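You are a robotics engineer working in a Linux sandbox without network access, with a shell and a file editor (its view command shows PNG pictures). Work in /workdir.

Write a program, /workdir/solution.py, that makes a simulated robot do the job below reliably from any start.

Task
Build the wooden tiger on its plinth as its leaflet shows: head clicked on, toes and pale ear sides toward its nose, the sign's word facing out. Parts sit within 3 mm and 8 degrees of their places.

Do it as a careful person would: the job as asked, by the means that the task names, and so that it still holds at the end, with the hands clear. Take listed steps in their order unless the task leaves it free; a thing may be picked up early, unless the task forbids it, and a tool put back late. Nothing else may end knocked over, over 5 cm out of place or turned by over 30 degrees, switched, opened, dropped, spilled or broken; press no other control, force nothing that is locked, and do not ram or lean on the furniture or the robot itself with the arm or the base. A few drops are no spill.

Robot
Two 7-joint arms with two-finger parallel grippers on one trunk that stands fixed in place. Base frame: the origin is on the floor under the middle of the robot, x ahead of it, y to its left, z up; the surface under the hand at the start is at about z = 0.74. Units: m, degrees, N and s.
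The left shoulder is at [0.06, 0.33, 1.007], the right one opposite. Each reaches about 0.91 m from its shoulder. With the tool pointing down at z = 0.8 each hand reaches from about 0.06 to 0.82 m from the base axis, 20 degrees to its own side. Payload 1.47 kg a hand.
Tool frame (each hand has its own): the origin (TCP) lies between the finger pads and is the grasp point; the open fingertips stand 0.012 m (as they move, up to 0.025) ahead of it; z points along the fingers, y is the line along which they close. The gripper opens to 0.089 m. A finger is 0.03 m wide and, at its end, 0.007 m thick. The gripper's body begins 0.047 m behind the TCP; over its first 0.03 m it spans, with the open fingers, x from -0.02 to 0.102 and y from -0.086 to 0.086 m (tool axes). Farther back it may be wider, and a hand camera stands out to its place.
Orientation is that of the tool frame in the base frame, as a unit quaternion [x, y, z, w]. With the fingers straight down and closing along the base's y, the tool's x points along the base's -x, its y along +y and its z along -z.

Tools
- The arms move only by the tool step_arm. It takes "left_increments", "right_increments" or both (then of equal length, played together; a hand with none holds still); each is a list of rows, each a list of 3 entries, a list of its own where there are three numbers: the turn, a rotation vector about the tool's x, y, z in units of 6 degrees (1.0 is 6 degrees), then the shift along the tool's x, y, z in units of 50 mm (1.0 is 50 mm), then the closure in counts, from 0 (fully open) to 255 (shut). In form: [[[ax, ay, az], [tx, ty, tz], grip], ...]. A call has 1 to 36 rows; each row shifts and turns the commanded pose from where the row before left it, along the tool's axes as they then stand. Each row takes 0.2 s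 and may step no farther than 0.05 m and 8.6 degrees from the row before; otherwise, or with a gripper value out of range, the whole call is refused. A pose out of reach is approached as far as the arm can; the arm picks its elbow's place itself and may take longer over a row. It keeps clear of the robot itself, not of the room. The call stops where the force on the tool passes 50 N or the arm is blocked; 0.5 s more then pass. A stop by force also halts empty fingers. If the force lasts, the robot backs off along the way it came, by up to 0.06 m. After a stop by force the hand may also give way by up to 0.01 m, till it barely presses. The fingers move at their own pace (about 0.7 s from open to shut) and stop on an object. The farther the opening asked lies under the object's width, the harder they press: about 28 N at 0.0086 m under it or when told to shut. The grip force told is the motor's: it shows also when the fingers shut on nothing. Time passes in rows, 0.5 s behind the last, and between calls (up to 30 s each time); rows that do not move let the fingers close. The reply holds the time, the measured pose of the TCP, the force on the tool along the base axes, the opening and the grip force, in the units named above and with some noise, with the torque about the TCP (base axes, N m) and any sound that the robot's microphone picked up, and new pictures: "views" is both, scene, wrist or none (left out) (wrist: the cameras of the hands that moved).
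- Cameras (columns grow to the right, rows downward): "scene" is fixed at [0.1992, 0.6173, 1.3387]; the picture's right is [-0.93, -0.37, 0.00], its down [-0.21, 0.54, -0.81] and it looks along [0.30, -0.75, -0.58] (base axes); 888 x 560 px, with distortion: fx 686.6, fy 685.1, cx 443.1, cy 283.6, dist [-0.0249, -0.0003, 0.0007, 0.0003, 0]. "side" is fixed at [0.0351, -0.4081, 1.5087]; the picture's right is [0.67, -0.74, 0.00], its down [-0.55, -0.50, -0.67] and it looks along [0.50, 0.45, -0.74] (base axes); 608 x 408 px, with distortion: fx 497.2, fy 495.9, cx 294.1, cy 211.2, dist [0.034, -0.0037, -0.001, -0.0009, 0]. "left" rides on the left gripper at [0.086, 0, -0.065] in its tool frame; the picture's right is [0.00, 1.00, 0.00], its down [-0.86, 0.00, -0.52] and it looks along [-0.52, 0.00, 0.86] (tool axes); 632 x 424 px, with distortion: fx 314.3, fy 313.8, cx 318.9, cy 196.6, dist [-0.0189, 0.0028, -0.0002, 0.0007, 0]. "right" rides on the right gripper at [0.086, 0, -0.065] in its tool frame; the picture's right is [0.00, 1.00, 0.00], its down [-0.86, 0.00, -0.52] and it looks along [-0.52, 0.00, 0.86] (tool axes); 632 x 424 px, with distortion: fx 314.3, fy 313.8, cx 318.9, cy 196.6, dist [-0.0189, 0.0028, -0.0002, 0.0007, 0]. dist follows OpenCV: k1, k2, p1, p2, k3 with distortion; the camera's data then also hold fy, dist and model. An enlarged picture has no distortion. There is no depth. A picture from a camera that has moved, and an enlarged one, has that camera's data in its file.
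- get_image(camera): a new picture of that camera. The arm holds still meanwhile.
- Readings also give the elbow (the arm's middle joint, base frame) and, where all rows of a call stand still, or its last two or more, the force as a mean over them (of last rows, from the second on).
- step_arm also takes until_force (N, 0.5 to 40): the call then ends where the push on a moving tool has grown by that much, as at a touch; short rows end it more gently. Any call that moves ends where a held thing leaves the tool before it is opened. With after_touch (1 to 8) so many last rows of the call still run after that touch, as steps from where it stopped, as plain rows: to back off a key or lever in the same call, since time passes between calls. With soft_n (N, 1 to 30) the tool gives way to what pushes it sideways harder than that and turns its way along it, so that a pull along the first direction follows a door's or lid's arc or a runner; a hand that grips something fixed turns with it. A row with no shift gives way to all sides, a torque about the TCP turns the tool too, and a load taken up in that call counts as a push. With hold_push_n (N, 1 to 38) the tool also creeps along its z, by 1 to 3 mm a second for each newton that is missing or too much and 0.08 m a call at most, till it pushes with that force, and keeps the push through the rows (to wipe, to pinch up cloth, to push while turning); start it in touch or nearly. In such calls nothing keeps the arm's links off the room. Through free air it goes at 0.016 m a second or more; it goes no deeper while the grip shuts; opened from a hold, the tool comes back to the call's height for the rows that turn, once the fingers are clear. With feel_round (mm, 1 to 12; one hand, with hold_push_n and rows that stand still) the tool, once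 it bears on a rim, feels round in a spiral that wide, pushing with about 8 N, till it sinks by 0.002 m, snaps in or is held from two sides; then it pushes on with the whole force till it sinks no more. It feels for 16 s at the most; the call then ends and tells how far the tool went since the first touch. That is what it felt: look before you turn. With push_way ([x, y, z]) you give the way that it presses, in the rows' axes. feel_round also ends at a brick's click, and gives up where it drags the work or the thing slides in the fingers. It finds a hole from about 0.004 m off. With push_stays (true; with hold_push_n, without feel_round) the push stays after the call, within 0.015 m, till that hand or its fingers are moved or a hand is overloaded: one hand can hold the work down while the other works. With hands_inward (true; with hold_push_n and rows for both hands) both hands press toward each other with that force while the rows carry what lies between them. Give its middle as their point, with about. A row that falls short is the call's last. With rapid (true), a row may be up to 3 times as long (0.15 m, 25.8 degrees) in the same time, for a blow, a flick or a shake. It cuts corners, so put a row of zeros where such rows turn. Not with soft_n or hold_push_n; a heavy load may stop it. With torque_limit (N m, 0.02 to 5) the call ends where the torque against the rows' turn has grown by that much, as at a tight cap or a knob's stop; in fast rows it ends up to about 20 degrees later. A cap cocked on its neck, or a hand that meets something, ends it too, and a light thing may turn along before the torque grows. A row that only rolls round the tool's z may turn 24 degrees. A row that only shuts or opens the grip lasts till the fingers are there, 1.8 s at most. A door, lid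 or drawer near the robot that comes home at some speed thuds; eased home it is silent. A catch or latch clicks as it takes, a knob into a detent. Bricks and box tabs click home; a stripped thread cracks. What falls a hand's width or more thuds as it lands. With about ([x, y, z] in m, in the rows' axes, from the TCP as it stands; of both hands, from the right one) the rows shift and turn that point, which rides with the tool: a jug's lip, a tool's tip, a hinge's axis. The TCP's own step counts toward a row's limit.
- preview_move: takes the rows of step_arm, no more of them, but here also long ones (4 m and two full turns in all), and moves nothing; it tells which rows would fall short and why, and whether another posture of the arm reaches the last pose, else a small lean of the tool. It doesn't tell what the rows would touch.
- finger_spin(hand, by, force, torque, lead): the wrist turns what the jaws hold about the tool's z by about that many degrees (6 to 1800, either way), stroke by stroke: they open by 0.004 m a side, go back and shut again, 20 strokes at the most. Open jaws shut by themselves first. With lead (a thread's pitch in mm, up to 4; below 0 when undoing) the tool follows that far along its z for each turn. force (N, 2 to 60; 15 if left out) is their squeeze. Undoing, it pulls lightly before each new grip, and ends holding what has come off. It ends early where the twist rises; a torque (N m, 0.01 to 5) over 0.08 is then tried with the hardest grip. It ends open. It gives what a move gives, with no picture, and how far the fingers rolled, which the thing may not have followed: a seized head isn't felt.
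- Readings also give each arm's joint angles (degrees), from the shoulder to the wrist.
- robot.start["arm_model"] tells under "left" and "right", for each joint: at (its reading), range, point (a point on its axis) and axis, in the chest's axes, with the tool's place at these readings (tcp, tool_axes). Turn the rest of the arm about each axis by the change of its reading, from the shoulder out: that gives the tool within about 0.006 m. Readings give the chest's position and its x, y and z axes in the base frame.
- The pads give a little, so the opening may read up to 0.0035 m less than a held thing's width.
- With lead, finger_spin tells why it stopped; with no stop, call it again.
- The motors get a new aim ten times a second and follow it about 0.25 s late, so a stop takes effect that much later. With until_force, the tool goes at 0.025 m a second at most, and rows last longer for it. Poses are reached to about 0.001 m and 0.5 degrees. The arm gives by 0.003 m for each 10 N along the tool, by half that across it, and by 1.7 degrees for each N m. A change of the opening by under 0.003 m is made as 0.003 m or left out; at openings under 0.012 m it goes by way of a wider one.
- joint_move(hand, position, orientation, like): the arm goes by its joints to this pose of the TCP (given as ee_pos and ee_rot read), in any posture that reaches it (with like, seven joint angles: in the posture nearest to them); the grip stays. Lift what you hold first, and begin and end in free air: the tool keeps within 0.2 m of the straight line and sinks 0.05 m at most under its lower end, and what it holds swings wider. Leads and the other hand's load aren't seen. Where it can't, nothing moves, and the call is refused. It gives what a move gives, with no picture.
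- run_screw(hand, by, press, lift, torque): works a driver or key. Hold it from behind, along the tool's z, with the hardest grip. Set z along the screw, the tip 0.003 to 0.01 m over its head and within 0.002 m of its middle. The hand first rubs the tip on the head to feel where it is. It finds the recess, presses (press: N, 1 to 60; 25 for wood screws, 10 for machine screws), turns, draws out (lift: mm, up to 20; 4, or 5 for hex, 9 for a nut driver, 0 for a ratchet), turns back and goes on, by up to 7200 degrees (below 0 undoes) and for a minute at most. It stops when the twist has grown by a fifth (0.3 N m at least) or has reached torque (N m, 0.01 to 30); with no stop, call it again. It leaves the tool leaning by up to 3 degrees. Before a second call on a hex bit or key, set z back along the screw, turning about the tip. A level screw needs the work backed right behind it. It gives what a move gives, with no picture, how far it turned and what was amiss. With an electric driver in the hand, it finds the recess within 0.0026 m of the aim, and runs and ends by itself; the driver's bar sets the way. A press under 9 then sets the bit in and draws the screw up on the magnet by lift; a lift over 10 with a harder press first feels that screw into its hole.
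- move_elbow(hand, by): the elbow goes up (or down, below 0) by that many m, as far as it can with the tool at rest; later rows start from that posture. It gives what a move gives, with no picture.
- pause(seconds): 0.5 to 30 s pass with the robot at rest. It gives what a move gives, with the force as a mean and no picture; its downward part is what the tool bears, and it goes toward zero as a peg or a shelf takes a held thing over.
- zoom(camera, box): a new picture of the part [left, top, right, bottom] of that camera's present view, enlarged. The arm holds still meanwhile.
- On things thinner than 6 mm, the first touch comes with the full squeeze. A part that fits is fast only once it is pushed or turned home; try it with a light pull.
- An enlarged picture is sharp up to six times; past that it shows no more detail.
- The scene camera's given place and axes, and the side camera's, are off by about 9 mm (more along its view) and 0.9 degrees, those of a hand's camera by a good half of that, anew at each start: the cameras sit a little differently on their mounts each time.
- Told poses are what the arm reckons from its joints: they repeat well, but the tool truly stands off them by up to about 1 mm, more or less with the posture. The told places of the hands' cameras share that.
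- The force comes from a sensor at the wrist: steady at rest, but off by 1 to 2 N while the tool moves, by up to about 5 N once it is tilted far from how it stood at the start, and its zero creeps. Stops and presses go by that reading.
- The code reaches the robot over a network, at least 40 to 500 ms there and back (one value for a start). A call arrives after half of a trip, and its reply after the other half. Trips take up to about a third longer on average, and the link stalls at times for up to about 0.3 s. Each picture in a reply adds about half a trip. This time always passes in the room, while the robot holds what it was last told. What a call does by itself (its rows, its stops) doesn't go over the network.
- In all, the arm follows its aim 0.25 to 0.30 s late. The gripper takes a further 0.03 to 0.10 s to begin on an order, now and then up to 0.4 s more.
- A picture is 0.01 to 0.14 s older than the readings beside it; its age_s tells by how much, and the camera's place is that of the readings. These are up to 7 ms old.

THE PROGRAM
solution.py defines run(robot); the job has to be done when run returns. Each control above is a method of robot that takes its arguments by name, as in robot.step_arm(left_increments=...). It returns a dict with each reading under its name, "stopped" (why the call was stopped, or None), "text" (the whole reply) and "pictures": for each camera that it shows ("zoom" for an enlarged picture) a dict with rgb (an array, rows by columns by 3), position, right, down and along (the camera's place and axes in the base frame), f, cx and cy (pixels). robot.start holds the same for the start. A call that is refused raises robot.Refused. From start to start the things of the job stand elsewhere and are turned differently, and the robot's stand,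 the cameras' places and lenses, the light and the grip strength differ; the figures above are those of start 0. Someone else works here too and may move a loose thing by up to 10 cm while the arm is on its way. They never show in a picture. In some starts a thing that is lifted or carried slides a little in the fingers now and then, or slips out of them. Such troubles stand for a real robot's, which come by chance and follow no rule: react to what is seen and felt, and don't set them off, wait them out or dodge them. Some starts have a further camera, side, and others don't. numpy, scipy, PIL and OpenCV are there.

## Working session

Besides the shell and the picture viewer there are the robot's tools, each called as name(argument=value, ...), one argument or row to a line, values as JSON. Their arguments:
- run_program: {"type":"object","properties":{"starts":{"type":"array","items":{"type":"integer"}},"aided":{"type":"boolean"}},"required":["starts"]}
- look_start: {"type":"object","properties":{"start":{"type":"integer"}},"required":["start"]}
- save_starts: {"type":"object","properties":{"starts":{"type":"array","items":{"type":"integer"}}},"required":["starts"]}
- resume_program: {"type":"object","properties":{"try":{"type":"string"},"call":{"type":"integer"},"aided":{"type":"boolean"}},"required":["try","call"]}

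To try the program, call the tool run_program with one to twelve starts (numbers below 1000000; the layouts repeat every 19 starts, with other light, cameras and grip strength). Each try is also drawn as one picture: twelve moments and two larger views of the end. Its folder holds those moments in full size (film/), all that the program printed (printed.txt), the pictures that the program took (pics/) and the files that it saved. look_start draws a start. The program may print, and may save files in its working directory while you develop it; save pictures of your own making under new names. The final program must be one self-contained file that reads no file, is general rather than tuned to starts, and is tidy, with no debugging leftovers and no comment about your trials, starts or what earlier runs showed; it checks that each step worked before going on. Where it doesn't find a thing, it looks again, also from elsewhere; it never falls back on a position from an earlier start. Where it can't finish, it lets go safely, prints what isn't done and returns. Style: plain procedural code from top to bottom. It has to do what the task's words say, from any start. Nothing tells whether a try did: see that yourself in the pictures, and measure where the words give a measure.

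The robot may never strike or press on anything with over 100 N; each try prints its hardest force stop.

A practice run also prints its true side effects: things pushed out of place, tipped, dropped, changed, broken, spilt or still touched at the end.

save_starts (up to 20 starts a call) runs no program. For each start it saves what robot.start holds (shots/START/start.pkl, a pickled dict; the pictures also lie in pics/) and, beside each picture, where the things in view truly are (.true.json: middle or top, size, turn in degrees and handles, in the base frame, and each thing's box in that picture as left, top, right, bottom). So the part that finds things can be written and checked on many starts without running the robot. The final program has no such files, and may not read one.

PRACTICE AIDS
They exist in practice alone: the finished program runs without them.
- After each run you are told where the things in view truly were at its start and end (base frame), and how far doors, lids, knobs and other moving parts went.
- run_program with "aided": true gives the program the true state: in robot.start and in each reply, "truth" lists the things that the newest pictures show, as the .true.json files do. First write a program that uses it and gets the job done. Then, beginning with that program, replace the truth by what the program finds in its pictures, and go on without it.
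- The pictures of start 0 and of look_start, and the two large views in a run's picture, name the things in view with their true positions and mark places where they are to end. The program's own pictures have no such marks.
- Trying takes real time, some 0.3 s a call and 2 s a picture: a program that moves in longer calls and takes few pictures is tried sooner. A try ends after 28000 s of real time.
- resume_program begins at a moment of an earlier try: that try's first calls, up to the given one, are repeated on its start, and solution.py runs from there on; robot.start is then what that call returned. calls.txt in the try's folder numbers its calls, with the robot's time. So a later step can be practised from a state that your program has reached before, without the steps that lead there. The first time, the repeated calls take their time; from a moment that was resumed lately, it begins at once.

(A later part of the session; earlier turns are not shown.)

```bash
cd /workdir; cat dev/p5_look.py dev/p6_find.py
```

```text
# ---------------------------------------------------------------- looking

GOOD_FIT = 0.6
FRONT = {"ear": 0, "sign": 1}  # the axis against which a flat part faces
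SIGHT = 0.29  # the usual distance of a close look


def make_view(hand, picture):
    """A picture without distortion, with the pose of the tool that took it."""
    rgb, f, (cx, cy) = picture["rgb"], picture["f"], (picture["cx"], picture["cy"])
    if "dist" in picture:
        lens, square = (np.array([[f, 0, cx], [0, fy, cy], [0, 0, 1]]) for fy in (picture["fy"], f))
        maps = cv2.initUndistortRectifyMap(lens, np.array(picture["dist"]), None, square, rgb.shape[1::-1], cv2.CV_32FC1)
        rgb = cv2.remap(rgb, *maps, cv2.INTER_LINEAR, borderMode=cv2.BORDER_REPLICATE)
    axes = Rotation.from_matrix(np.transpose([picture["right"], picture["down"], picture["along"]])).as_matrix()
    return {"hand": hand, "tool": pose(picture["position"], axes) @ inverse(CAMERA), "opening": state["opening"][hand],
            "f": f, "centre": np.array([cx, cy]), "size": np.array(rgb.shape[1::-1]),
            "smooth": cv2.GaussianBlur(rgb.astype(np.float32), (0, 0), 0.8)}


def planned_view(hand, T):
    """The whole view that a hand's camera would have with the tool at T."""
    return dict(state["lens"][hand], tool=T, opening=state["opening"][hand])


def snap(hand, points=None):
    """A new picture from a hand's camera, enlarged round some points if they are given."""
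    if points is None:
        picture = call("get_image", camera=hand)["pictures"][hand]
    else:
        whole = planned_view(hand, tool(hand))
        pixels = np.clip(project(whole, points)[0], 0, whole["size"])
        low, high = pixels.min(0), pixels.max(0)
        size = np.clip((high - low) * 1.15 + 24, (105, 70), whole["size"])
        corner = np.clip((low + high - size) / 2, 0, whole["size"] - size)
        picture = call("zoom", camera=hand, box=np.r_[corner, corner + size].astype(int).tolist())["pictures"]["zoom"]
    view = make_view(hand, picture)
    state["offset"][hand] = inverse(told_tool(hand)) @ view["tool"]
    return view


def fingers_in(view):
    return [(body, view["tool"]) for body in finger_shape(view["opening"])]


def hand_in(view):
    """The (solid, pose) pairs of the fingers in a picture, and of what they hold."""
    load = state["load"][view["hand"]]
    held = [(body, view["tool"] @ load["held"]) for body in SHAPES[load["part"]["kind"]]] if load else []
    return fingers_in(view) + held


def covering(view, placed, grow=0):
    """Mask of the pixels that (solid, pose) pairs cover."""
    mask = np.zeros(view["size"][::-1], np.uint8)
    for body, T in placed:
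        pixels, depth = project(view, apply(T, body["points"]))
        if (depth > 0.005).any():
            outline = np.clip(pixels[depth > 0.005], -9999, 9999).round().astype(np.int32)
            cv2.fillConvexPoly(mask, cv2.convexHull(outline), 1)
    return cv2.dilate(mask, np.ones((2 * grow + 1, 2 * grow + 1), np.uint8)) > 0


def outline_of(kind, T):
    return apply(T, corners(SHAPES[kind]))


def shape_of(kind):
    """A part's solids. The plinth is seen as one piece with the legs that stand in it."""
    legs = [STEPS[part["step"]] for part in state["parts"] if kind == "plinth" and part["step"] in LEGS]
    return SHAPES[kind] + [solid(body["points"] * 1000 + place, body["colour"], body["mark"])
                           for leg, _, place, _ in legs for body in SHAPES[leg]]


def neighbours(kind, T, without=None):
    """The (solid, pose) pairs of the known parts that are near enough to hide a part or to show behind it."""
    near, own = [], cKDTree(apply(T, SKINS[kind][::20]))
    for part in state["parts"]:
        place = part["pose"]
        if kind == "plinth" and part["step"] is not None:
            place = None if part["step"] in LEGS else T @ part["seat"]
        if place is not None and part is not without:
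            if own.query(apply(place, SKINS[part["kind"]][::20]))[0].min() < (0.2 if kind == "plinth" else 0.08):
                near += [(body, place) for body in SHAPES[part["kind"]]]
    return near


def shown(view, kind, T, others=()):
    """The share of a part that lies in a picture, clear of the hand and of other (solid, pose) pairs."""
    pixels, depth = project(view, apply(T, SKINS[kind][::len(SKINS[kind]) // 100]))
    seen = in_picture(view, pixels, 3) & (depth > 0.02)
    seen[seen] = first_hits(view, pixels[seen], hand_in(view) + list(others))[1] > depth[seen] - 0.001
    return seen.mean()


def sight_line(view, point):
    return camera_of(view)[:3, 3] - point


def view_merit(view, kind, T, others):
    """How well a part would show in a view: from near, from aslant and, if it has a front, from there."""
    sight = sight_line(view, middle_of(kind, T))
    facing = -unit(sight) @ T[:3, FRONT[kind]] if kind in FRONT else 1
    if np.linalg.norm(sight) > 0.4 or not 18 < lean(unit(sight)) < 58 or abs(facing) < 0.35:
        return 0.0
    line = middle_of(kind, T) + np.linspace(0.2, 1, 20)[:, None] * sight
    blocked = len(state["clutter"]) and cKDTree(line).query(state["clutter"])[0].min() < 0.012
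    return shown(view, kind, T, others) * (0.5 if blocked else 1) * (0.6 if kind == "sign" and facing < 0 else 1)


def look_at(kind, T, without=None, radius=0.0, unlike=None):
    """An enlarged picture of a part's place and a radius round it, or None if it can't be seen.

    A hand moves for it if it has to, or to look from another side than the view unlike.
    """
    others, points, middle = neighbours(kind, T, without), thinned(obstacles()), middle_of(kind, T)
    spots = [(0.05, hand, tool(hand)) for hand in HANDS if not radius]
    stances = ((0, SIGHT), (0, 0.37), (-15, 0.35))
    for hand, yaw, (pitch, distance) in itertools.product(HANDS, range(0, 360, 30), stances):
        axes = downward(yaw + 13 * state["mishaps"], pitch)
        G = pose(middle - apply(pose(axes=axes) @ CAMERA, about(X, 6) @ Z * distance), axes)
        way, angle = apart(tool(hand), G)
        spots.append((-0.1 * way - 0.0002 * angle - 2 * radius * (distance > SIGHT), hand, G))
    spots = [(bonus + view_merit(view, kind, T, others), hand, G) for bonus, hand, G in spots
             if (view := planned_view(hand, G))
             and not (unlike and unit(sight_line(view, middle)) @ unit(sight_line(unlike, middle)) > 0.75)]
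    for worth, hand, G in sorted(spots, key=lambda spot: -spot[0]):
        if worth < 0.1:
            break
        if apart(tool(hand), G)[0] > 0.002:
            angles = posture(hand, G) if G[1, 3] * outward(hand) > -0.2 else None
            if angles is None or swing_clearance(hand, angles, angles, points) < 0.025:
                continue
            park(other(hand))
            travel(hand, G)
        return snap(hand, np.r_[outline_of(kind, T), ring(radius, middle)])
    return None


def refit(kind, T, views, reach, without=None, sink=0.001, tilt=1.5, others=()):
    """Fit a resting part to pictures, from a pose near the right one. Gives the pose and the last picture's support."""
    solids, others = shape_of(kind), neighbours(kind, T, without) + list(others)
    sightings = [(view, np.eye(4), hand_in(view) + others) for view in views]
    tilt = tilt if abs(T[2, 2]) > 0.95 else 3 * tilt
    T = fit(solids, sightings, T, prior((2 * reach, 2 * reach, sink), (tilt, tilt, 25)), reach)
    return T, *support(views[-1], solids, T, sightings[-1][2])


def first_good(fits):
    """The first (pose, support, ...) fit that is well borne out, or else the best one."""
    best = next(fits)
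    while best[1] < 0.78 and (found := next(fits, None)):
        best = max(best, found, key=lambda candidate: candidate[1] - 0.04 * (candidate is found))
    return best


def merit(fitted):
    """How much speaks for a (pose, support, length of edge) fit against others."""
    return (fitted[1] - 0.45) * fitted[2]


def by_its_word(view, T, others):
    """The sign's pose, turned so that its word lies where a picture shows it, if it does."""
    plate, word = SHAPES["sign"][:2]
    poses = [T @ twin for twin in twins("sign")]
    return max(poses, key=lambda U: max(0.6, support(view, [word], U, others + [(plate, U)])[0]))


def best_twin(kind, T, view, without=None, bias=1.0):
    """The fit of a resting part at a pose or, if that is better by more than bias, of one of its twins."""
    starts = [T @ twin for twin in twins(kind)]
    if kind == "sign":
        starts = [by_its_word(view, T, hand_in(view) + neighbours(kind, T, without))]
    fits = [refit(kind, start, [view], 0.003, without, 0.002) for start in starts]
    return max(fits, key=lambda fitted: merit(fitted) * (bias if fitted is fits[0] else 1))


def measure(part, views, reach, least=GOOD_FIT, **options):
    """A part's pose from pictures of its place. Raises a mishap if it is not there."""
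    shifts = np.r_[[0 * Z], ring(reach, 0)[::4], ring(2 * reach, 0)[::2]]
    T, share, _ = first_good(refit(part["kind"], shifted(part["pose"], shift), views, reach, part, **options)
                             for shift in shifts)
    if share < least:
        raise Mishap(f"the {part['kind']} is not where it was")
    return T


def calibrate(views, parts, reach):
    """Adjust the cameras' mounts, the table's height and the parts' places till all pictures agree.

    The open fingers show in each picture and fix where the cameras sit on the hands.
    Each picture's own pose may give by as much as the arm's reckoning is off.
    """
    sigma = np.r_[[0.005, 0.005, 0.01, 0.015, 0.015, 0.015] * 2, 0.002,
                  ([0.0007] * 3 + [0.0026] * 3) * len(views), [0.02, 0.02, 0.2] * len(parts)]
    blocks = np.cumsum([12, 1, 6 * len(views)])
    moved, pads = np.zeros(len(sigma)), pad_shape(OPEN)
    pairs = [(i, k) for i, view in enumerate(views) for k, part in enumerate(parts)
             if shown(view, part["kind"], part["pose"]) > 0.6]
    for window in reaches(reach):
        rows = []
        for i, k in pairs + [(i, None) for i in range(len(views))]:
            view, camera = views[i], camera_of(views[i])
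            if k is None:
                places, ways, offset, weight = edge_offsets(view, pads, view["tool"], fingers_in(view)[2:], window / 2)
            else:
                kind, T = parts[k]["kind"], parts[k]["pose"]
                hidden = hand_in(view) + neighbours(kind, T, parts[k])
                places, ways, offset, weight = edge_offsets(view, SHAPES[kind], T, hidden, window, 400)
            slope = np.zeros((len(places), len(sigma)))
            mounts, table, own, placing = np.split(slope, blocks, 1)
            way, first = ways @ camera[:3, :3], 6 * HANDS.index(view["hand"])
            mounts[:, first:first + 6] = -np.c_[way, np.cross(apply(inverse(camera), places), way)]
            if k is not None:
                table[:, 0] = ways[:, 2]
                own[:, 6 * i:6 * i + 6] = -np.c_[ways, np.cross(places - view["tool"][:3, 3], ways)]
                placing[:, 3 * k:3 * k + 3] = np.c_[ways[:, :2], np.cross(places - T[:3, 3], ways)[:, 2]]
            rows.append((slope, offset, weight * (0.5 if k is None else 0.1)))
        step = solve(*map(np.concatenate, zip(*rows)), max(window / 2, 0.0005), np.diag(sigma ** -2), -moved)
        moved += step
        mounts, table, own, placing = np.split(step, blocks)
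        state["table"] += table[0]
        for hand, twist in zip(HANDS, mounts.reshape(2, 6)):
            state["camera"][hand] = state["camera"][hand] @ pose(twist[:3], turn(twist[3:]))
        for view, twist in zip(views, own.reshape(-1, 6)):
            view["tool"] = nudged(view["tool"], twist, view["tool"][:3, 3])
        for part, (x, y, yaw) in zip(parts, placing.reshape(-1, 3)):
            part["pose"] = nudged(part["pose"], np.array([x, y, table[0], 0, 0, yaw]), part["pose"][:3, 3])


# ---------------------------------------------------------------- finding the parts

MAIN_COLOUR = {"plinth": "green", "stand": "wood", "ruff": "white"}
# Where the stand holds things upright.
STAND_PLACES = [("sign", (0, -0.028, 0.004)), ("ear", (-0.055, 0.0253, 0.006)), ("ear", (-0.005, 0.0253, 0.006)),
                ("tail", (0.045, 0.0253, 0.004))]
BASES = ("plinth", "stand")
SEARCH_ORDER = (("body",), ("head",), ("front leg", "hind leg"), ("tail",), ("ruff",))
# Where the left hand looks over the table from: position, yaw and pitch. The right one mirrors it.
SURVEY = (((0.36, 0.10, 1.07), -165, 12), ((0.54, 0.12, 1.09), -15, 10),
          ((0.53, 0.34, 1.09), 50, 10), ((0.35, 0.34, 1.07), 130, 10))
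CELL = 0.004
AREA = np.array([(0.10, -0.50), (0.86, 0.60)])


def ground(view, pixels):
    """Where the rays through pixels meet the table's plane."""
    origin, directions = camera_of(view)[:3, 3], rays(view, pixels)
    return origin + directions * ((state["table"] - origin[2]) / np.minimum(directions[:, 2:], -1e-6))


def colour_masks(view):
    """The pixels of each colour, judged against the table's, and those that the fingers leave free."""
    if "masks" not in view:
        free = ~covering(view, hand_in(view), 4)
        pixels = grid(*[range(0, size, 6) for size in view["size"]]).astype(int)
        colours = view["smooth"][pixels[:, 1], pixels[:, 0]] + 4
        weights = free[pixels[:, 1], pixels[:, 0]] * (colours.max(1) < 1.4 * colours.min(1))
        weights = weights * np.exp(-((ground(view, pixels)[:, :2] - (0.45, 0)) ** 2 / (0.02, 0.12)).sum(1)) + 1e-9
        plain = np.array([np.quantile(channel, 0.5, weights=weights, method="inverted_cdf") for channel in colours.T])
        red, green, blue = np.moveaxis(np.log((view["smooth"] + 4) / plain), 2, 0)
        warmth, light = red - green, (red + green + blue) / 3
        masks = {"orange": warmth > 0.3, "green": warmth < -0.14, "wood": (warmth > 0.09) & (warmth < 0.3) & (light > -0.5),
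                 "white": (np.abs(warmth) < 0.09) & (light > 0.25)}
        masks["orange"] = ndimage.binary_closing(masks["orange"], iterations=3)
        bare = (np.abs(warmth) < 0.07) & (np.abs(green - blue) < 0.14) & (light > -0.55) & (light < 0.22)
        view["masks"] = dict(masks, free=free, plain=bare, coloured=ndimage.binary_dilation(np.maximum(red, green) - blue > 0.22, iterations=5),
                             bare=ndimage.binary_erosion(bare | ~free, iterations=4, border_value=1))
    return view["masks"]


def pixels_of(view, points):
    """Rows and columns of points in a picture, and which of them it shows."""
    pixels, depth = project(view, points)
    seen = in_picture(view, pixels) & (depth > 0.02)
    columns, rows = np.where(seen[:, None], pixels, 0).round().astype(int).T
    return rows, columns, seen & colour_masks(view)["free"][rows, columns]


def colour_volumes(views):
    """For each colour and each cell over the table, how well all pictures agree on that colour."""
    axes = [np.arange(low, high, CELL) for low, high in AREA.T] + [state["table"] + np.arange(CELL / 2, 0.076, CELL)]
    points = grid(*axes)
    colours = ("orange", "green", "wood", "white")
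    votes, count = np.zeros((len(colours), len(points)), np.uint8), np.zeros(len(points), np.uint8)
    for view in views:
        rows, columns, seen = pixels_of(view, points)
        count += seen
        for vote, colour in zip(votes, colours):
            vote += seen & colour_masks(view)[colour][rows, columns]
    return {colour: ((vote / np.maximum(count, 2).astype(np.float32)) ** 2).reshape([len(axis) for axis in axes])
            for vote, colour in zip(votes, colours)}


def cells_of(points):
    return np.floor((points - np.r_[AREA[0] - CELL / 2, state["table"]]) / CELL).astype(int)


@functools.cache
def rest_poses(kind):
    """The ways in which a part can lie firmly on a table."""
    core = lattice(SHAPES[kind], 0.003)
    middle = core[distance_to(SHAPES[kind], core) < 0].mean(0)
    points, rests = corners(SHAPES[kind]) - middle, []
    tipped = ring(np.sin(0.15), [0, 0, -np.cos(0.15)])
    for *down, offset in sorted(ConvexHull(points).equations.tolist(), key=lambda plane: -plane[3]):
        if all(T[2, :3] @ down > -0.9 for T in rests):
            R = Rotation.align_vectors([-Z], [down])[0].as_matrix()
            if (points @ R.T @ tipped.T).max(0).min() > -offset:
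                rests.append(pose(-offset * Z - R @ middle, R))
    return rests


def usual_poses(kind):
    """The ways in which a part comes: upright, but for the tail, which lies on either side."""
    return [T for T in rest_poses(kind) if (abs(T[2, 1]) > 0.9 if kind == "tail" else T[2, 2] > 0.99)]


@functools.cache
def filling(kind):
    """Points that fill a part and a little more."""
    points = lattice(SHAPES[kind], 0.003, 0.006)
    return points[distance_to(SHAPES[kind], points) < 0.005]


@functools.cache
def probes(kind):
    """Points in a part's main colour, and points close round it."""
    solids = [body for body in SHAPES[kind] if not body["mark"]]
    coloured = [body for body in solids if body["colour"] == MAIN_COLOUR.get(kind, "orange")]
    points, rng = lattice(solids, 0.003, 0.012), np.random.default_rng(0)
    inside, around = distance_to(coloured, points) < -0.0005, np.abs(distance_to(solids, points) - 0.008) < 0.003
    return rng.choice(points[inside], 100), rng.choice(points[around], 160)


def matches(kind, volume, rest):
    """(score, pose) pairs at which a part fills its colour's cells, with few of them close round it."""
    inside, around = probes(kind)
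    layer = cells_of(apply(rest, inside).mean(0) + state["table"] * Z)[2]
    spots, found = np.argwhere(volume[:, :, layer] > 0.3), []
    for yaw in range(0, 360, 10):
        T = pose(np.r_[AREA[0], state["table"]], about(Z, yaw)) @ rest
        cells = cells_of(apply(T, np.r_[inside, around]))
        weights = np.repeat([1 / len(inside), -1 / len(around)], [len(inside), len(around)]) * (cells[:, 2] >= 0)
        x, y = (np.clip(spots[:, k, None] + cells[:, k], 0, volume.shape[k] - 1) for k in (0, 1))
        scores = volume[x, y, np.clip(cells[:, 2], 0, volume.shape[2] - 1)] @ weights
        while len(scores) and scores.max() > 0.25:
            best = spots[scores.argmax()]
            found.append((scores.max(), shifted(T, np.r_[best * CELL, 0])))
            scores = scores * (np.linalg.norm(spots - best, axis=1) * CELL > 0.03)
    return found


def likely_places(kinds, volumes):
    """Places where one of these parts may be, the best first, each a list of (score, kind, pose)."""
    found = []
    for kind in kinds:
        volume = volumes[MAIN_COLOUR.get(kind, "orange")].copy()
        for part in located():
            cells = cells_of(apply(part["pose"], filling(part["kind"])))
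            volume[tuple(np.clip(cells, 0, np.array(volume.shape) - 1).T)] = 0
        found += [(score, kind, T) for rest in usual_poses(kind) for score, T in matches(kind, volume, rest)]
    places = []
    for score, kind, T in sorted(found, key=lambda item: -item[0]):
        near = [place for place in places if np.linalg.norm(middle_of(kind, T) - middle_of(*place[0][1:])) < 0.03]
        if not near:
            places.append([(score, kind, T)])
        elif score > 0.6 * near[0][0][0] and all(kind != known or apart(T, U)[1] > 15 for _, known, U in near[0]):
            near[0].append((score, kind, T))
    return places


def map_clutter(views):
    """Points on what stands about besides the known parts: coloured things, and leaflets that lean away."""
    axes = [np.arange(0.1, 1.0, 0.01), np.arange(-0.65, 0.65, 0.01), state["table"] + np.arange(0, 0.28, 0.01)]
    points, shape = grid(*axes), [len(axis) for axis in axes]
    known = [(body, part["pose"]) for part in located() for body in SHAPES[part["kind"]]]
    clear, coloured, count = np.zeros((3, *shape), int)
    for view in views:
        rows, columns, seen = (values.reshape(shape) for values in pixels_of(view, points))
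        masks, explained = colour_masks(view), covering(view, known, 9)
        clear += seen & (masks["bare"] | explained)[rows, columns]
        coloured += seen & (masks["coloured"] & ~explained)[rows, columns]
        count += seen
    patches = ndimage.label(ndimage.binary_opening((clear >= np.maximum(0.7 * count, 2))[:, :, 0], iterations=2))[0]
    table = patches == np.bincount(patches[patches > 0], minlength=1).argmax()
    state["bare"] = points.reshape(*shape, 3)[:, :, 0][ndimage.binary_erosion(ndimage.binary_fill_holes(table), iterations=6)]
    hidden = np.maximum.accumulate(table, 0) & (clear[:, :, 0] == 0)
    leaflets = ndimage.binary_dilation(ndimage.binary_opening(hidden, np.ones((8, 14))), iterations=4, mask=hidden)
    leaflets = ndimage.binary_closing(leaflets, np.ones((1, 15)))
    taken = (coloured >= np.maximum(0.8 * count, 2)) & (clear == 0) & ~ndimage.binary_dilation(leaflets, iterations=2)[:, :, None]
    taken = ndimage.binary_propagation(taken & (np.arange(shape[2]) == 0), np.ones((3, 3, 3)), taken)
    for k in range(shape[2]):
        taken[k // 2:, :, k] |= leaflets[:shape[0] - k // 2]
    state["clutter"] = points[(taken & ~ndimage.binary_erosion(taken)).ravel()]


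def survey(variant):
    """Whole pictures of the table from both hands. Each variant looks from other places."""
    views = []
    for hand in HANDS:
        park(other(hand))
        if not state["load"][hand]:
            set_fingers(hand, OPEN)
        side = outward(hand)
        for (x, y, z), yaw, pitch in SURVEY:
            place = (x, y * side * (1 + 0.12 * variant) + 0.04, z + 0.02 * variant)
            G = pose(place, downward((yaw + 30 * variant) * side, pitch))
            if posture(hand, G) is not None:
                travel(hand, G)
                views.append(snap(hand))
    return views


def part_called(kind):
    return next(part for part in state["parts"] if part["kind"] == kind)


def missing(kinds=tuple(SHAPES)):
    held = [load["part"] for load in state["load"].values() if load]
    return [part for part in state["parts"] if part["kind"] in kinds and part["pose"] is None
            and part["step"] is None and not any(part is load for load in held)]


def set_pose(part, T):
    """Note where a part is. What is built on the plinth moves with it."""
    if part["kind"] == "plinth":
        for built in state["parts"]:
            if built["step"] is not None:
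                built["pose"] = None if T is None else T @ built["seat"]
    elif part["step"] is not None and T is not None:
        part["seat"] = inverse(part_called("plinth")["pose"]) @ T
    part["pose"] = T


def taken_up(kind, T):
    """Whether a part at this pose would fill much the same space as a known one."""
    for part in located():
        inside = distance_to(SHAPES[part["kind"]], apply(inverse(part["pose"]) @ T, SKINS[kind][::10])) < 0.001
        if inside.mean() > (0.55 if part["kind"] in BASES else 0.3):
            return True
    return False


def best_fit(guesses, view):
    """The kind, pose and support that come of the (kind, pose) guess that a picture bears out best."""
    for reach in (0.005, 0.003):
        fits = [(kind, *refit(kind, T, [view], reach)) for kind, T in guesses]
        guesses = [found[:2] for found in sorted(fits, key=lambda found: -merit(found[1:]))[:6]]
    fits = [(kind, *best_twin(kind, T, view)) for kind, T in dict(guesses[::-1]).items()]
    return max(fits, key=lambda found: merit(found[1:]))[:3]


def identify(guesses):
    """Look closely at one place, and note the part that one of the (kind, pose) guesses finds there."""
    guesses = [(kind, T) for kind, T in guesses if missing([kind]) and not taken_up(kind, T)]
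    view = look_at(*guesses[0]) if guesses else None
    if view is not None:
        kind, T, share = best_fit(guesses[:80], view)
        if share > GOOD_FIT:
            set_pose(missing([kind])[0], T)


def find_standing(groups, volumes):
    """Find missing parts that stand on the table as they came. The kinds in a group look alike from afar."""
    for kinds in groups:
        if missing(kinds):
            for place in likely_places(kinds, volumes)[:len(missing(kinds)) + 2]:
                identify([(kind, T) for _, kind, T in place])


def find_in_stand():
    stand = part_called("stand")["pose"]
    for kind, place in STAND_PLACES if stand is not None else ():
        yaws = range(0, 360, 90 if kind == "tail" else 180)
        identify([(kind, stand @ pose(place, about(Z, yaw))) for yaw in yaws])


def set_up_cameras(views):
    """Learn from the plinth how the cameras sit on the hands. Tells whether it was in sight."""
    places = likely_places(["plinth"], colour_volumes(views))
    if not places:
        return False
    merits = []
    for _, _, T in places[0]:
        good = sorted(views, key=lambda view: -shown(view, "plinth", T) / project(view, T[:3, 3])[1])[:3]
        merits.append(np.mean([refit("plinth", T, [view], 0.015, sink=0.005)[1] for view in good]))
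    if max(merits) < GOOD_FIT:
        return False
    plinth = part_called("plinth")
    plinth["pose"] = places[0][np.argmax(merits)][2]
    calibrate(views, [plinth], 0.02)
    return True
```

```bash
cd /workdir; cat dev/p6_search.py dev/p7_plan.py
```

```text
# ---------------------------------------------------------------- finding a part that has fallen

BINS = 12  # directions into which edges are sorted


@functools.cache
def silhouettes(kind):
    """A part's edges as seen from all sides: its axes, places (m) and normals as complex numbers, and length."""
    view = {"hand": "left", "tool": inverse(state["camera"]["left"]), "f": 60 / size_of(kind),
            "centre": np.full(2, 500), "size": np.full(2, 1000)}
    found = []
    for k in range(200):
        R = turn(X * np.arccos(0.995 - k / 100)) @ about(Z, 137.5 * k)
        T = pose(SIGHT * Z - R @ bounds(kind).mean(0), R)
        places, normals, _ = outline_samples(view, SHAPES[kind], T, [], np.inf)
        some = np.linspace(0, len(places) - 1, 64).astype(int)
        found.append((R, (places[:, :2] @ (1, 1j) * SIGHT / places[:, 2])[some], (normals @ (1, 1j))[some], len(places)))
    return found


def edge_maps(view, frame, cell, half, known):
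    """For each direction, how near each cell of a plane lies to a picture's edge that no known part explains."""
    steps = np.arange(-3 * half, 3 * half + 1) * cell / 3
    pixels = project(view, apply(frame, grid(steps, steps, [0])[:, [1, 0, 2]]))[0].reshape(len(steps), -1, 2)
    drawn = np.zeros(view["size"][::-1], np.uint8)
    for solids, T in known:
        placed = [(body, U) for others, U in known if others is not solids for body in others]
        places = outline_samples(view, solids, T, placed, np.inf)[0]
        for pixel, depth in zip(*project(view, places)):
            cv2.circle(drawn, pixel.round().astype(int).tolist(), int(0.001 * view["f"] / depth) + 1, 1, -1)
    new = in_picture(view, pixels, 3) & (cv2.remap(drawn, pixels.astype(np.float32), None, cv2.INTER_NEAREST) == 0)
    colour = cv2.GaussianBlur(cv2.remap(view["smooth"], pixels.astype(np.float32), None, cv2.INTER_LINEAR), (0, 0), 0.8)
    slopes = cv2.Sobel(colour, -1, 1, 0) + 1j * cv2.Sobel(colour, -1, 0, 1)
    double = (slopes ** 2).sum(2)
    strength = new * np.clip((np.sqrt(np.abs(double) / (colour.sum(2) + 30)) - 0.7) / 1.5, 0, 1)
    maps = []
    for k in range(BINS):
        aligned = np.clip((np.cos(np.angle(double) - 2 * np.pi * k / BINS) - 0.6) / 0.3, 0, 1)
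        spread = cv2.dilate((strength * aligned).astype(np.float32), cv2.getStructuringElement(cv2.MORPH_ELLIPSE, (9, 9)))
        maps.append(cv2.GaussianBlur(spread, (0, 0), 2)[::3, ::3])
    return (np.array(maps) * 255).astype(np.uint8)


def rough_poses(kind, view, centre, radius, count=60):
    """Poses, turned in any way and within radius of a point, at which a part's edges match a picture's."""
    origin = camera_of(view)[:3, 3]
    frame = pose(centre, Rotation.align_vectors([centre - origin, camera_of(view)[:3, 0]], [Z, X], [np.inf, 1])[0].as_matrix())
    cell = max(size_of(kind) / 60, 0.0008)
    own, span = int(0.55 * size_of(kind) / cell), int(radius / cell)
    known = [(SHAPES[part["kind"]], part["pose"]) for part in located() if shown(view, part["kind"], part["pose"]) > 0]
    maps = edge_maps(view, frame, cell, own + span, known + [(finger_shape(view["opening"]), view["tool"])])
    windows = np.lib.stride_tricks.sliding_window_view(maps, (2 * span + 1, 2 * span + 1), (1, 2))
    found = []
    for (R, places, normals, length), roll in itertools.product(silhouettes(kind), np.radians(range(0, 360, 9))):
        cells = places * np.exp(1j * roll) / cell + own * (1 + 1j)
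        bins = np.round((np.angle(normals) + roll) / np.pi * BINS).astype(int) % BINS
        scores = windows[bins, cells.imag.round().astype(int), cells.real.round().astype(int)].sum(0, np.uint16)
        row, column = np.unravel_index(scores.argmax(), scores.shape)
        found.append(((scores.max() / 255 / len(bins) - 0.35) * np.sqrt(length), row - span, column - span, R, roll))
    poses = []
    for _, row, column, R, roll in sorted(found, key=lambda match: -match[0]):
        middle = apply(frame, (column * cell, row * cell, 0))
        axes = turn(np.cross(frame[:3, 2], unit(middle - origin))) @ frame[:3, :3] @ turn(roll * Z) @ R
        T = pose(middle - axes @ bounds(kind).mean(0), axes)
        if all(np.greater(apart(T, U, bounds(kind).mean(0)), (0.006, 20)).any() for U in poses):
            poses.append(T)
        if len(poses) == count:
            break
    return poses


def free_fit(kind, T, views, reach):
    """Fit a part that may lie in any way. Gives its pose, the pictures' support and the length of its edges.

    Each picture is judged after a small fit of its own, as they disagree by the arm's error.
    """
    solids, others = SHAPES[kind], neighbours(kind, T)
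    sightings = [(view, np.eye(4), hand_in(view) + others) for view in views]
    T = fit(solids, sightings, T, prior(2 * reach, 12), reach)
    own = [fit(solids, [sighting], T, prior(0.001, 0.5), 0.001) if len(views) > 1 else T for sighting in sightings]
    shares, lengths = np.transpose([support(view, solids, U, hidden) for (view, _, hidden), U in zip(sightings, own)])
    scales = [project(view, middle_of(kind, T))[1] / view["f"] / 0.0003 for view in views]
    points = apply(T, SKINS[kind][:200])
    sunk = points[:, 2] < state["table"] - 0.002
    for body, place in others:
        sunk |= distance_to([body], apply(inverse(place), points)) < -0.002
    return T, shares.mean() - min(0.1, 2 * sunk.mean()), lengths @ np.sqrt(scales)


def guess_poses(kind, view, centre, radius):
    """The poses near a point that suit one picture best, each also nearer to the camera and farther from it."""
    reach = max(0.003, size_of(kind) / 25)
    fits = [free_fit(kind, T, [view], reach) for T in rough_poses(kind, view, centre, radius) if not taken_up(kind, T)]
    return [shifted(T, unit(sight_line(view, middle_of(kind, T))) * depth)
            for T, _, _ in sorted(fits, key=merit, reverse=True)[:10] for depth in (-0.008, 0, 0.008)]


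def best_free_fit(kind, guesses, views):
    """The best fit that comes of some guessed poses, or of their twins."""
    for reach, kept, turns in ((0.004, 3, twins(kind)), (0.003, 4, [np.eye(4)]), (0.0015, 0, [])):
        fits = sorted((free_fit(kind, T, views, reach) for T in guesses), key=merit, reverse=True)
        guesses = [T @ twin for T, _, _ in fits[:kept] for twin in turns]
    return fits[0]


def rests(kind, T):
    """Whether a part at this pose lies on the table or on a known part, and not in one."""
    gap = outline_of(kind, T)[:, 2].min() - state["table"]
    return gap > -0.004 and clearance(SHAPES[kind], T, obstacles()) < 0.005 and not taken_up(kind, T)


def search_round(centre, radius):
    """Look for the missing parts, lying in any way, within a radius of a point. Tells whether one was there."""
    kinds = sorted({part["kind"] for part in missing()} - set(BASES), key=size_of, reverse=True)
    first = kinds and look_at("ruff", pose(centre), radius=radius + size_of(kinds[0]) / 2)
    found = []
    for kind in kinds if first else ():
        guesses = guess_poses(kind, first, np.r_[centre[:2], max(centre[2], state["table"] + size_of(kind) / 5)], radius)
        if guesses and (fitted := best_free_fit(kind, guesses, [first]))[1] > 0.55:
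            found.append((kind, fitted, guesses))
    for kind, (T, share, _), guesses in sorted(found, key=lambda item: -merit(item[1])):
        second = look_at(kind, T, radius=size_of(kind) / 2 + 0.01, unlike=first)
        if second:
            guesses += [T] + guess_poses(kind, second, middle_of(kind, T), 0.015)
            T, share, _ = best_free_fit(kind, guesses, [first, second])
        if share > (0.62 if second else 0.85) and rests(kind, T):
            set_pose(missing([kind])[0], T)
            return True
    return False


def strange_volume(views):
    """For each cell over the table or on the tiger, how well the pictures agree on something unknown there."""
    axes = [np.arange(low, high, CELL) for low, high in AREA.T] + [state["table"] + np.arange(CELL / 2, 0.21, CELL)]
    points, shape = grid(*axes), [len(axis) for axis in axes]
    near = points[:, 2] < state["table"] + 0.05
    for part in located():
        low, high = bounds(part["kind"]) + [[-0.025], [0.025]]
        local = apply(inverse(part["pose"]), points)
        near |= ((local > low) & (local < high)).all(1)
    known = [(body, part["pose"]) for part in located() for body in SHAPES[part["kind"]]]
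    votes, count, volume = 0, 0, np.zeros(len(points), np.float32)
    for view in views:
        masks = colour_masks(view)
        usual = masks["plain"].copy()
        for colour in {body["colour"] for body, _ in known} - {"pocket"}:
            expected = masks[colour] if colour in ("green", "wood", "orange") else True
            usual |= expected & covering(view, [pair for pair in known if pair[0]["colour"] == colour], 2)
        rows, columns, seen = pixels_of(view, points[near])
        votes, count = votes + (seen & ~usual[rows, columns]), count + seen
    volume[near] = (votes / np.maximum(count, 2)) ** 2
    return ndimage.gaussian_filter(volume.reshape(shape), 1.0)


def new_things(views):
    """The (centre, radius) of each thing that has turned up since the first survey, the clearest first."""
    volume = strange_volume(views) - ndimage.maximum_filter(state["background"], 3)
    beyond = cKDTree(state["bare"][:, :2]).query(grid(*[np.arange(*span, CELL) for span in AREA.T]))[0] > 0.09
    volume[beyond.reshape(volume.shape[:2])] = 0
    labels, count = ndimage.label(volume > 0.2)
    things = []
    for label in range(1, count + 1):
        cells = np.argwhere(labels == label)
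        weights = volume[tuple(cells.T)] ** 2
        middle = weights @ cells / weights.sum()
        radius = min(0.015 + CELL * np.linalg.norm(cells - middle, axis=1).max(), 0.07)
        things.append((weights.max(), np.r_[AREA[0], state["table"] + CELL / 2] + middle * CELL, radius))
    return [thing[1:] for thing in sorted(things, key=lambda thing: -thing[0])]


def find_fallen(views):
    """Find missing parts where something new shows, or else on the stand or the plinth, against which they may not."""
    places = new_things(views)[:len(missing()) + 3]
    places += [(apply(part["pose"], (x, 0, 0.022)), 0.06) for part in located()[::-1] if part["kind"] in BASES
               for x in (-0.045, 0.045)]
    for centre, radius in places:
        while search_round(centre, radius):
            pass


# ---------------------------------------------------------------- choosing grasps

# Where the pads may pinch a part: the middle (mm), the lines along which they may close,
# the width there (mm) and a cost for being second choice.
ROUND = [about(Z, angle) @ X for angle in range(0, 180, 15)]
LEG_ENDS = [((0, 0, 8), [Y], 24, 1.5), ((0, 0, 8), [X], 36, 1.5), ((6, 0, 64), ROUND, 8, 2), ((6, 0, 34.5), [Z], 69, 3)]
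PINCHES = {
    "front leg": [((6, 0, 52), ROUND, 21.6, 0), ((6, 0, 36), ROUND, 20.6, 1.5)] + LEG_ENDS,
    "hind leg": [((6, 0, 49), ROUND, 28, 0), ((6, 0, 39), ROUND, 28, 1.5)] + LEG_ENDS,
    "body": [((x, 0, z), [Y], 56, abs(x) / 25 + (z < 30)) for x in (-24, -12, 0, 12, 24) for z in (15, 35)]
            + [((x, y, 26), [Z], 52, abs(x) / 25) for x in (0, 24, 40) for y in (-10, 10)],
    "ruff": [((0, 0, 7.4), ROUND, 48.8, 0)]
            + [(centre, [Z], 14.8, 1) for centre in ring(14, (0, 0, 7.4))[::2]],
    "head": [((0, 0, z), [Y], 56, cost) for z, cost in ((29, 0), (36, 0.5), (12, 1))]
            + [((6, y, 23), [Z], 46, 0.5) for y in (-12, 12)] + [((0, y, 33), [X], 50, 1.5) for y in (-12, 0, 12)],
    "ear": [((0, 0, 27), [X], 7.8, 0), ((0, 0, 22.6), [Y], 22.6, 1), ((0, 0, 1.5), [Y], 10, 1),
            ((0, 0, 1.5), [X], 6, 1), ((0, 0, 17), [Z], 33.9, 1.5)],
    "tail": [((0, 0, 15), [X], 15.9, 0), ((2.2, 0, 34.5), [about(Y, 13) @ X], 15.6, 1), ((17, 0, 69), [Y], 12, 0),
             ((20, 0, 81), ROUND[::2], 12, 1.5), ((0, 0, 15), ROUND[1:], 15.9, 1)],
    "sign": [((0, 0, 27), [X], 70, 0), ((0, 0, 17), [X], 70, 1)] + [((x, 0, 24), [Y], 6, 0.5) for x in (-20, 0, 20)]
            + [((x, 0, 17), [Z], 34, 0.5) for x in (-32, -20, 0, 20, 32)],
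}
STAND_OFF = 0.075  # how far from a grasp the hand stops to look


@functools.cache
def grasps(kind):
    """The ways to pinch a part, each with the tool's pose in the part's frame, the width, the opening and a cost."""
    found, downs = [], np.array([-T[2, :3] for T in rest_poses(kind)])
    depths = (13, 8, 4.5) + {"ear": (1.6,), "sign": (1.6,), "tail": (3,)}.get(kind, ())
    for pinch, (centre, lines, width, cost) in enumerate(PINCHES[kind]):
        for line, flip, angle in itertools.product(lines, (1, -1), range(0, 360, 15)):
            along = about(line, angle) @ unit(np.cross(line, X if line[2] > 0.9 else Z))
            axes = np.c_[np.cross(flip * line, along), flip * line, along]
            down = downs[(downs @ along).argmax()]
            if down @ along > 0.97:
                axes = turn(np.cross(along, down)) @ axes
            for depth, side, spread in itertools.product(depths, (0, -8, 8), (14, 7, 4)):
                origin = np.array(centre) / 1000 + axes @ (side / 1000, 0, depth / 1000 - fingertip(width / 1000))
                found.append({"tool": pose(origin, axes), "pinch": pinch, "width": width / 1000,
                              "opening": min((width + spread) / 1000, OPEN),
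                              "cost": cost + (13 - depth) / 22 + (depth < 2) + abs(side) / 16 + (2 - spread / 7) ** 2})
    return found


def fits(kind, grasp):
    """Whether the hand closes on a part only where it is meant to."""
    if "fits" not in grasp:
        points = apply(inverse(grasp["tool"]), SKINS[kind])
        grasp["fits"] = (distance_to(finger_shape(grasp["width"]), points).min() > -0.0006
                         and distance_to(PALM, points).min() > 0.006)
    return grasp["fits"]


def slant(grasp, T):
    return lean(-T[:3, :3] @ grasp["tool"][:3, 2])


def crowding(kind, grasp, T, way, points):
    """Cost of how near the hand comes to things at a grasp and on its way out; infinite if it is too near."""
    if not fits(kind, grasp):
        return np.inf
    G, own = T @ grasp["tool"], apply(T, SKINS[kind])
    fingers, palm = clearance(finger_shape(grasp["width"]), G, points, 0.01), 0.03
    if fingers < 0.0012:
        return np.inf
    points = np.r_[points, own]
    for back in (0, 0.012, 0.035, STAND_OFF):
        fingers = min(fingers, clearance(finger_shape(grasp["opening"]), shifted(G, way * back), points, 0.01))
        palm = min(palm, clearance(PALM, shifted(G, way * back), points, 0.03))
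        if fingers < 0.0012 or palm < 0.004:
            return np.inf
    return 3 * max(0, 1 - fingers / 0.005) ** 2 + 4 * (1 - palm / 0.03) ** 2


def strain(hand, G, way, points):
    """Cost of the arm's posture at a tool pose and backed off from it; infinite if it is out of reach."""
    angles = posture(hand, G)
    if angles is None or posture(hand, shifted(G, way * (STAND_OFF + 0.03)), angles) is None:
        return np.inf
    room = arm_clearance(hand, angles, points)
    cramped = max(0, angles[3] - 155) / 20 + max(0, 70 - angles[3]) / 30 + max(0, abs(angles[6]) - 150) / 20
    return np.inf if room < 0.005 else max(0, 1 - room / 0.04) + cramped + abs(angles[2]) / 60


def cheapest(options, further, count=1):
    """The best of some (cost, option) pairs once a further cost, which is slow to work out, is added."""
    best = []
    for cost, option in sorted(options, key=lambda pair: pair[0]):
        if len(best) == count and cost >= best[-1][0]:
            break
        cost += further(option)
        if cost < np.inf:
            best = sorted(best + [(cost, option)], key=lambda pair: pair[0])[:count]
    return best


def station(kind, T, without):
    """A function that gives the cost of a hand's grasp on a part that rests at T."""
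    points, T = obstacles(without), shifted(T, max(0, state["table"] - outline_of(kind, T)[:, 2].min()) * Z)
    near = points[np.linalg.norm(points - middle_of(kind, T), axis=1) < 0.3]
    far, known = thinned(points, 0.02), {}

    def cost(hand, grasp):
        if id(grasp) not in known:
            known[id(grasp)] = crowding(kind, grasp, T, Z, near)
        return known[id(grasp)] + (known[id(grasp)] < np.inf and strain(hand, T @ grasp["tool"], Z, far))
    return cost


def upright_grasps(kind, T, hands):
    """(cost, (hand, grasp)) pairs for the grasps that come from above on a part at T."""
    return [(grasp["cost"] + (angle / 25) ** 1.5 + 0.1 * (T[1, 3] * outward(hand) < 0), (hand, grasp))
            for grasp in grasps(kind) if (angle := slant(grasp, T)) < 48 for hand in hands]


def varied_grasps(kind, T, hand, cost):
    """The few best (cost, (hand, grasp)) pairs for each place at which a part at T can be pinched."""
    options = upright_grasps(kind, T, [hand])
    groups = [[pair for pair in options if pair[1][1]["pinch"] == pinch] for pinch in range(len(PINCHES[kind]))]
    count = max(8, 70 // len(groups))
    return [pair for group in groups for pair in cheapest(group, lambda option: cost(*option), count)]


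def passing_cost(kind, given, taken):
    """Cost of two hands holding a part at once, of the one coming and of the other going."""
    aloft, cost = pose(2 * Z), 0.0
    for moving, staying in ((taken, given), (given, taken)):
        if "skin" not in staying:
            staying["skin"] = apply(aloft @ staying["tool"], skin(finger_shape(staying["width"]) + PALM, 0.004))
        cost += crowding(kind, moving, aloft, -moving["tool"][:3, 2], staying["skin"])
        if cost == np.inf:
            break
    return cost


def meeting(kind, giver, given, taken):
    """The best (cost, pose) at which a part can pass from one hand to the other, or None."""
    first, second = given["tool"][:3], taken["tool"][:3]
    across = unit(first[:, 2] - second[:, 2])
    along = first[:, 2] + second[:, 2] - 0.1 * (first[:, 0] + second[:, 0])
    along = unit(along - across * (along @ across) + 1e-6 * np.cross(across, first[:, 1] + first[:, 0]))
    level = np.c_[-Z, -outward(giver) * Y, np.cross(Z, outward(giver) * Y)] @ np.c_[along, across, np.cross(along, across)].T
    points, options = thinned(obstacles(), 0.012), []
    for x, y, z, yaw, tilt in grid((0.36, 0.46), (-0.12, 0, 0.12), (0.1, 0.17, 0.27), (-25, 0, 25), (-70, -35, 0, 30)):
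        R = about(Z, yaw) @ about(Y, tilt) @ level
        T = pose((x, y, state["table"] + z) - R @ bounds(kind).mean(0), R)
        options.append((abs(y) * 2 + z * 3 + abs(yaw) / 80 + abs(tilt) / 100, T))

    def further(T):
        cost, balls = 0.0, []
        for hand, grasp in ((giver, given), (other(giver), taken)):
            G = T @ grasp["tool"]
            solids = PALM + finger_shape(grasp["opening"])
            if min(clearance(solids, shifted(G, -back * G[:3, 2]), points) for back in (0, STAND_OFF)) < 0.035:
                return np.inf
            cost += strain(hand, G, -G[:3, 2], points)
            if cost == np.inf:
                return cost
            balls.append(arm_balls(hand, posture(hand, G)))
        return cost if cKDTree(balls[0]).query(balls[1])[0].min() > 0.16 else np.inf
    return next(iter(cheapest(options, further)), None)


def plan_passing(kind, givers, goal):
    """The best way to bring a part to its goal by way of the other hand, from (cost, (hand, grasp)) pairs.

    Gives the cost, the giving hand, its grasp, the other hand's grasp and the pose where they meet, or None.
    """
    at_goal, options = station(kind, goal, None), []
    for hand in {hand for _, (hand, _) in givers}:
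        takers = varied_grasps(kind, goal, other(hand), at_goal)
        options += [(cost + more, (hand, given, taken)) for cost, (giver, given) in givers for more, (_, taken) in takers
                    if giver == hand and given["tool"][:3, 2] @ taken["tool"][:3, 2] < 0.4]
    plans = []
    for cost, (hand, given, taken) in cheapest(options, lambda option: passing_cost(kind, *option[1:]), 4):
        place = meeting(kind, hand, given, taken)
        if place:
            plans.append((cost + place[0], hand, given, taken, place[1]))
    return min(plans, key=lambda plan: plan[0], default=None)


def plan_transfer(part, goal):
    """The cost, the hand and the grasp with which a part is best taken up for its goal, or None.

    It goes there directly or by way of the other hand. Failing that, or with no goal, it is only moved.
    """
    kind, T = part["kind"], part["pose"]
    at_rest, plans = station(kind, T, part), []
    if goal is not None:
        at_goal = station(kind, goal, part)
        direct = [(cost + (slant(grasp, goal) / 25) ** 1.5, (hand, grasp))
                  for cost, (hand, grasp) in upright_grasps(kind, T, HANDS)
                  if slant(grasp, T) < 40 and slant(grasp, goal) < 48]
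        best = cheapest(direct, lambda option: (cost := at_goal(*option)) + (cost < np.inf and at_rest(*option)))
        plans = [(cost, *option) for cost, option in best]
    if not plans or plans[0][0] > 9:
        givers = [pair for hand in HANDS for pair in varied_grasps(kind, T, hand, at_rest)]
        plans += [(cost + 14, *option) for cost, option in givers]
        passing = goal is not None and plan_passing(kind, givers, goal)
        if passing:
            plans.append((passing[0] + 4, *passing[1:3]))
    return min(plans, key=lambda plan: plan[0], default=None)


def plan_setting_down(hand, grasp, kind):
    """A pose on a free piece of the table at which a held part can be left, or None."""
    points, reach = obstacles(), size_of(kind) / 2
    spots = state["bare"][::3]
    room = cKDTree(points[:, :2]).query(spots[:, :2])[0] - reach
    costs = 60 * np.maximum(0, 0.06 - room) + 3 * np.linalg.norm(spots[:, :2] - (0.45, 0.15 * outward(hand)), axis=1)
    as_held = pose(axes=Rotation.align_vectors([-Z], [grasp["tool"][:3, 2]])[0].as_matrix())
    as_held = shifted(as_held, -apply(as_held, corners(SHAPES[kind]))[:, 2].min() * Z)
    options = [(costs[k] + (slant(grasp, rest) / 25) ** 1.5 + 4 * (rest is as_held), pose(spots[k], about(Z, yaw)) @ rest)
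               for rest in rest_poses(kind) + [as_held] if slant(grasp, rest) < 50
               for k in np.argsort(costs)[:60] if room[k] > 0.01 for yaw in range(0, 360, 45)]
    solids, points = PALM + finger_shape(grasp["opening"]), thinned(points)

    def further(T):
        room = min(clearance(solids, shifted(T @ grasp["tool"], lift * Z), points) for lift in (0.012, STAND_OFF))
        return np.inf if room < 0.008 else strain(hand, T @ grasp["tool"], Z, points)
    return next((T for _, T in cheapest(options, further)), None)
```

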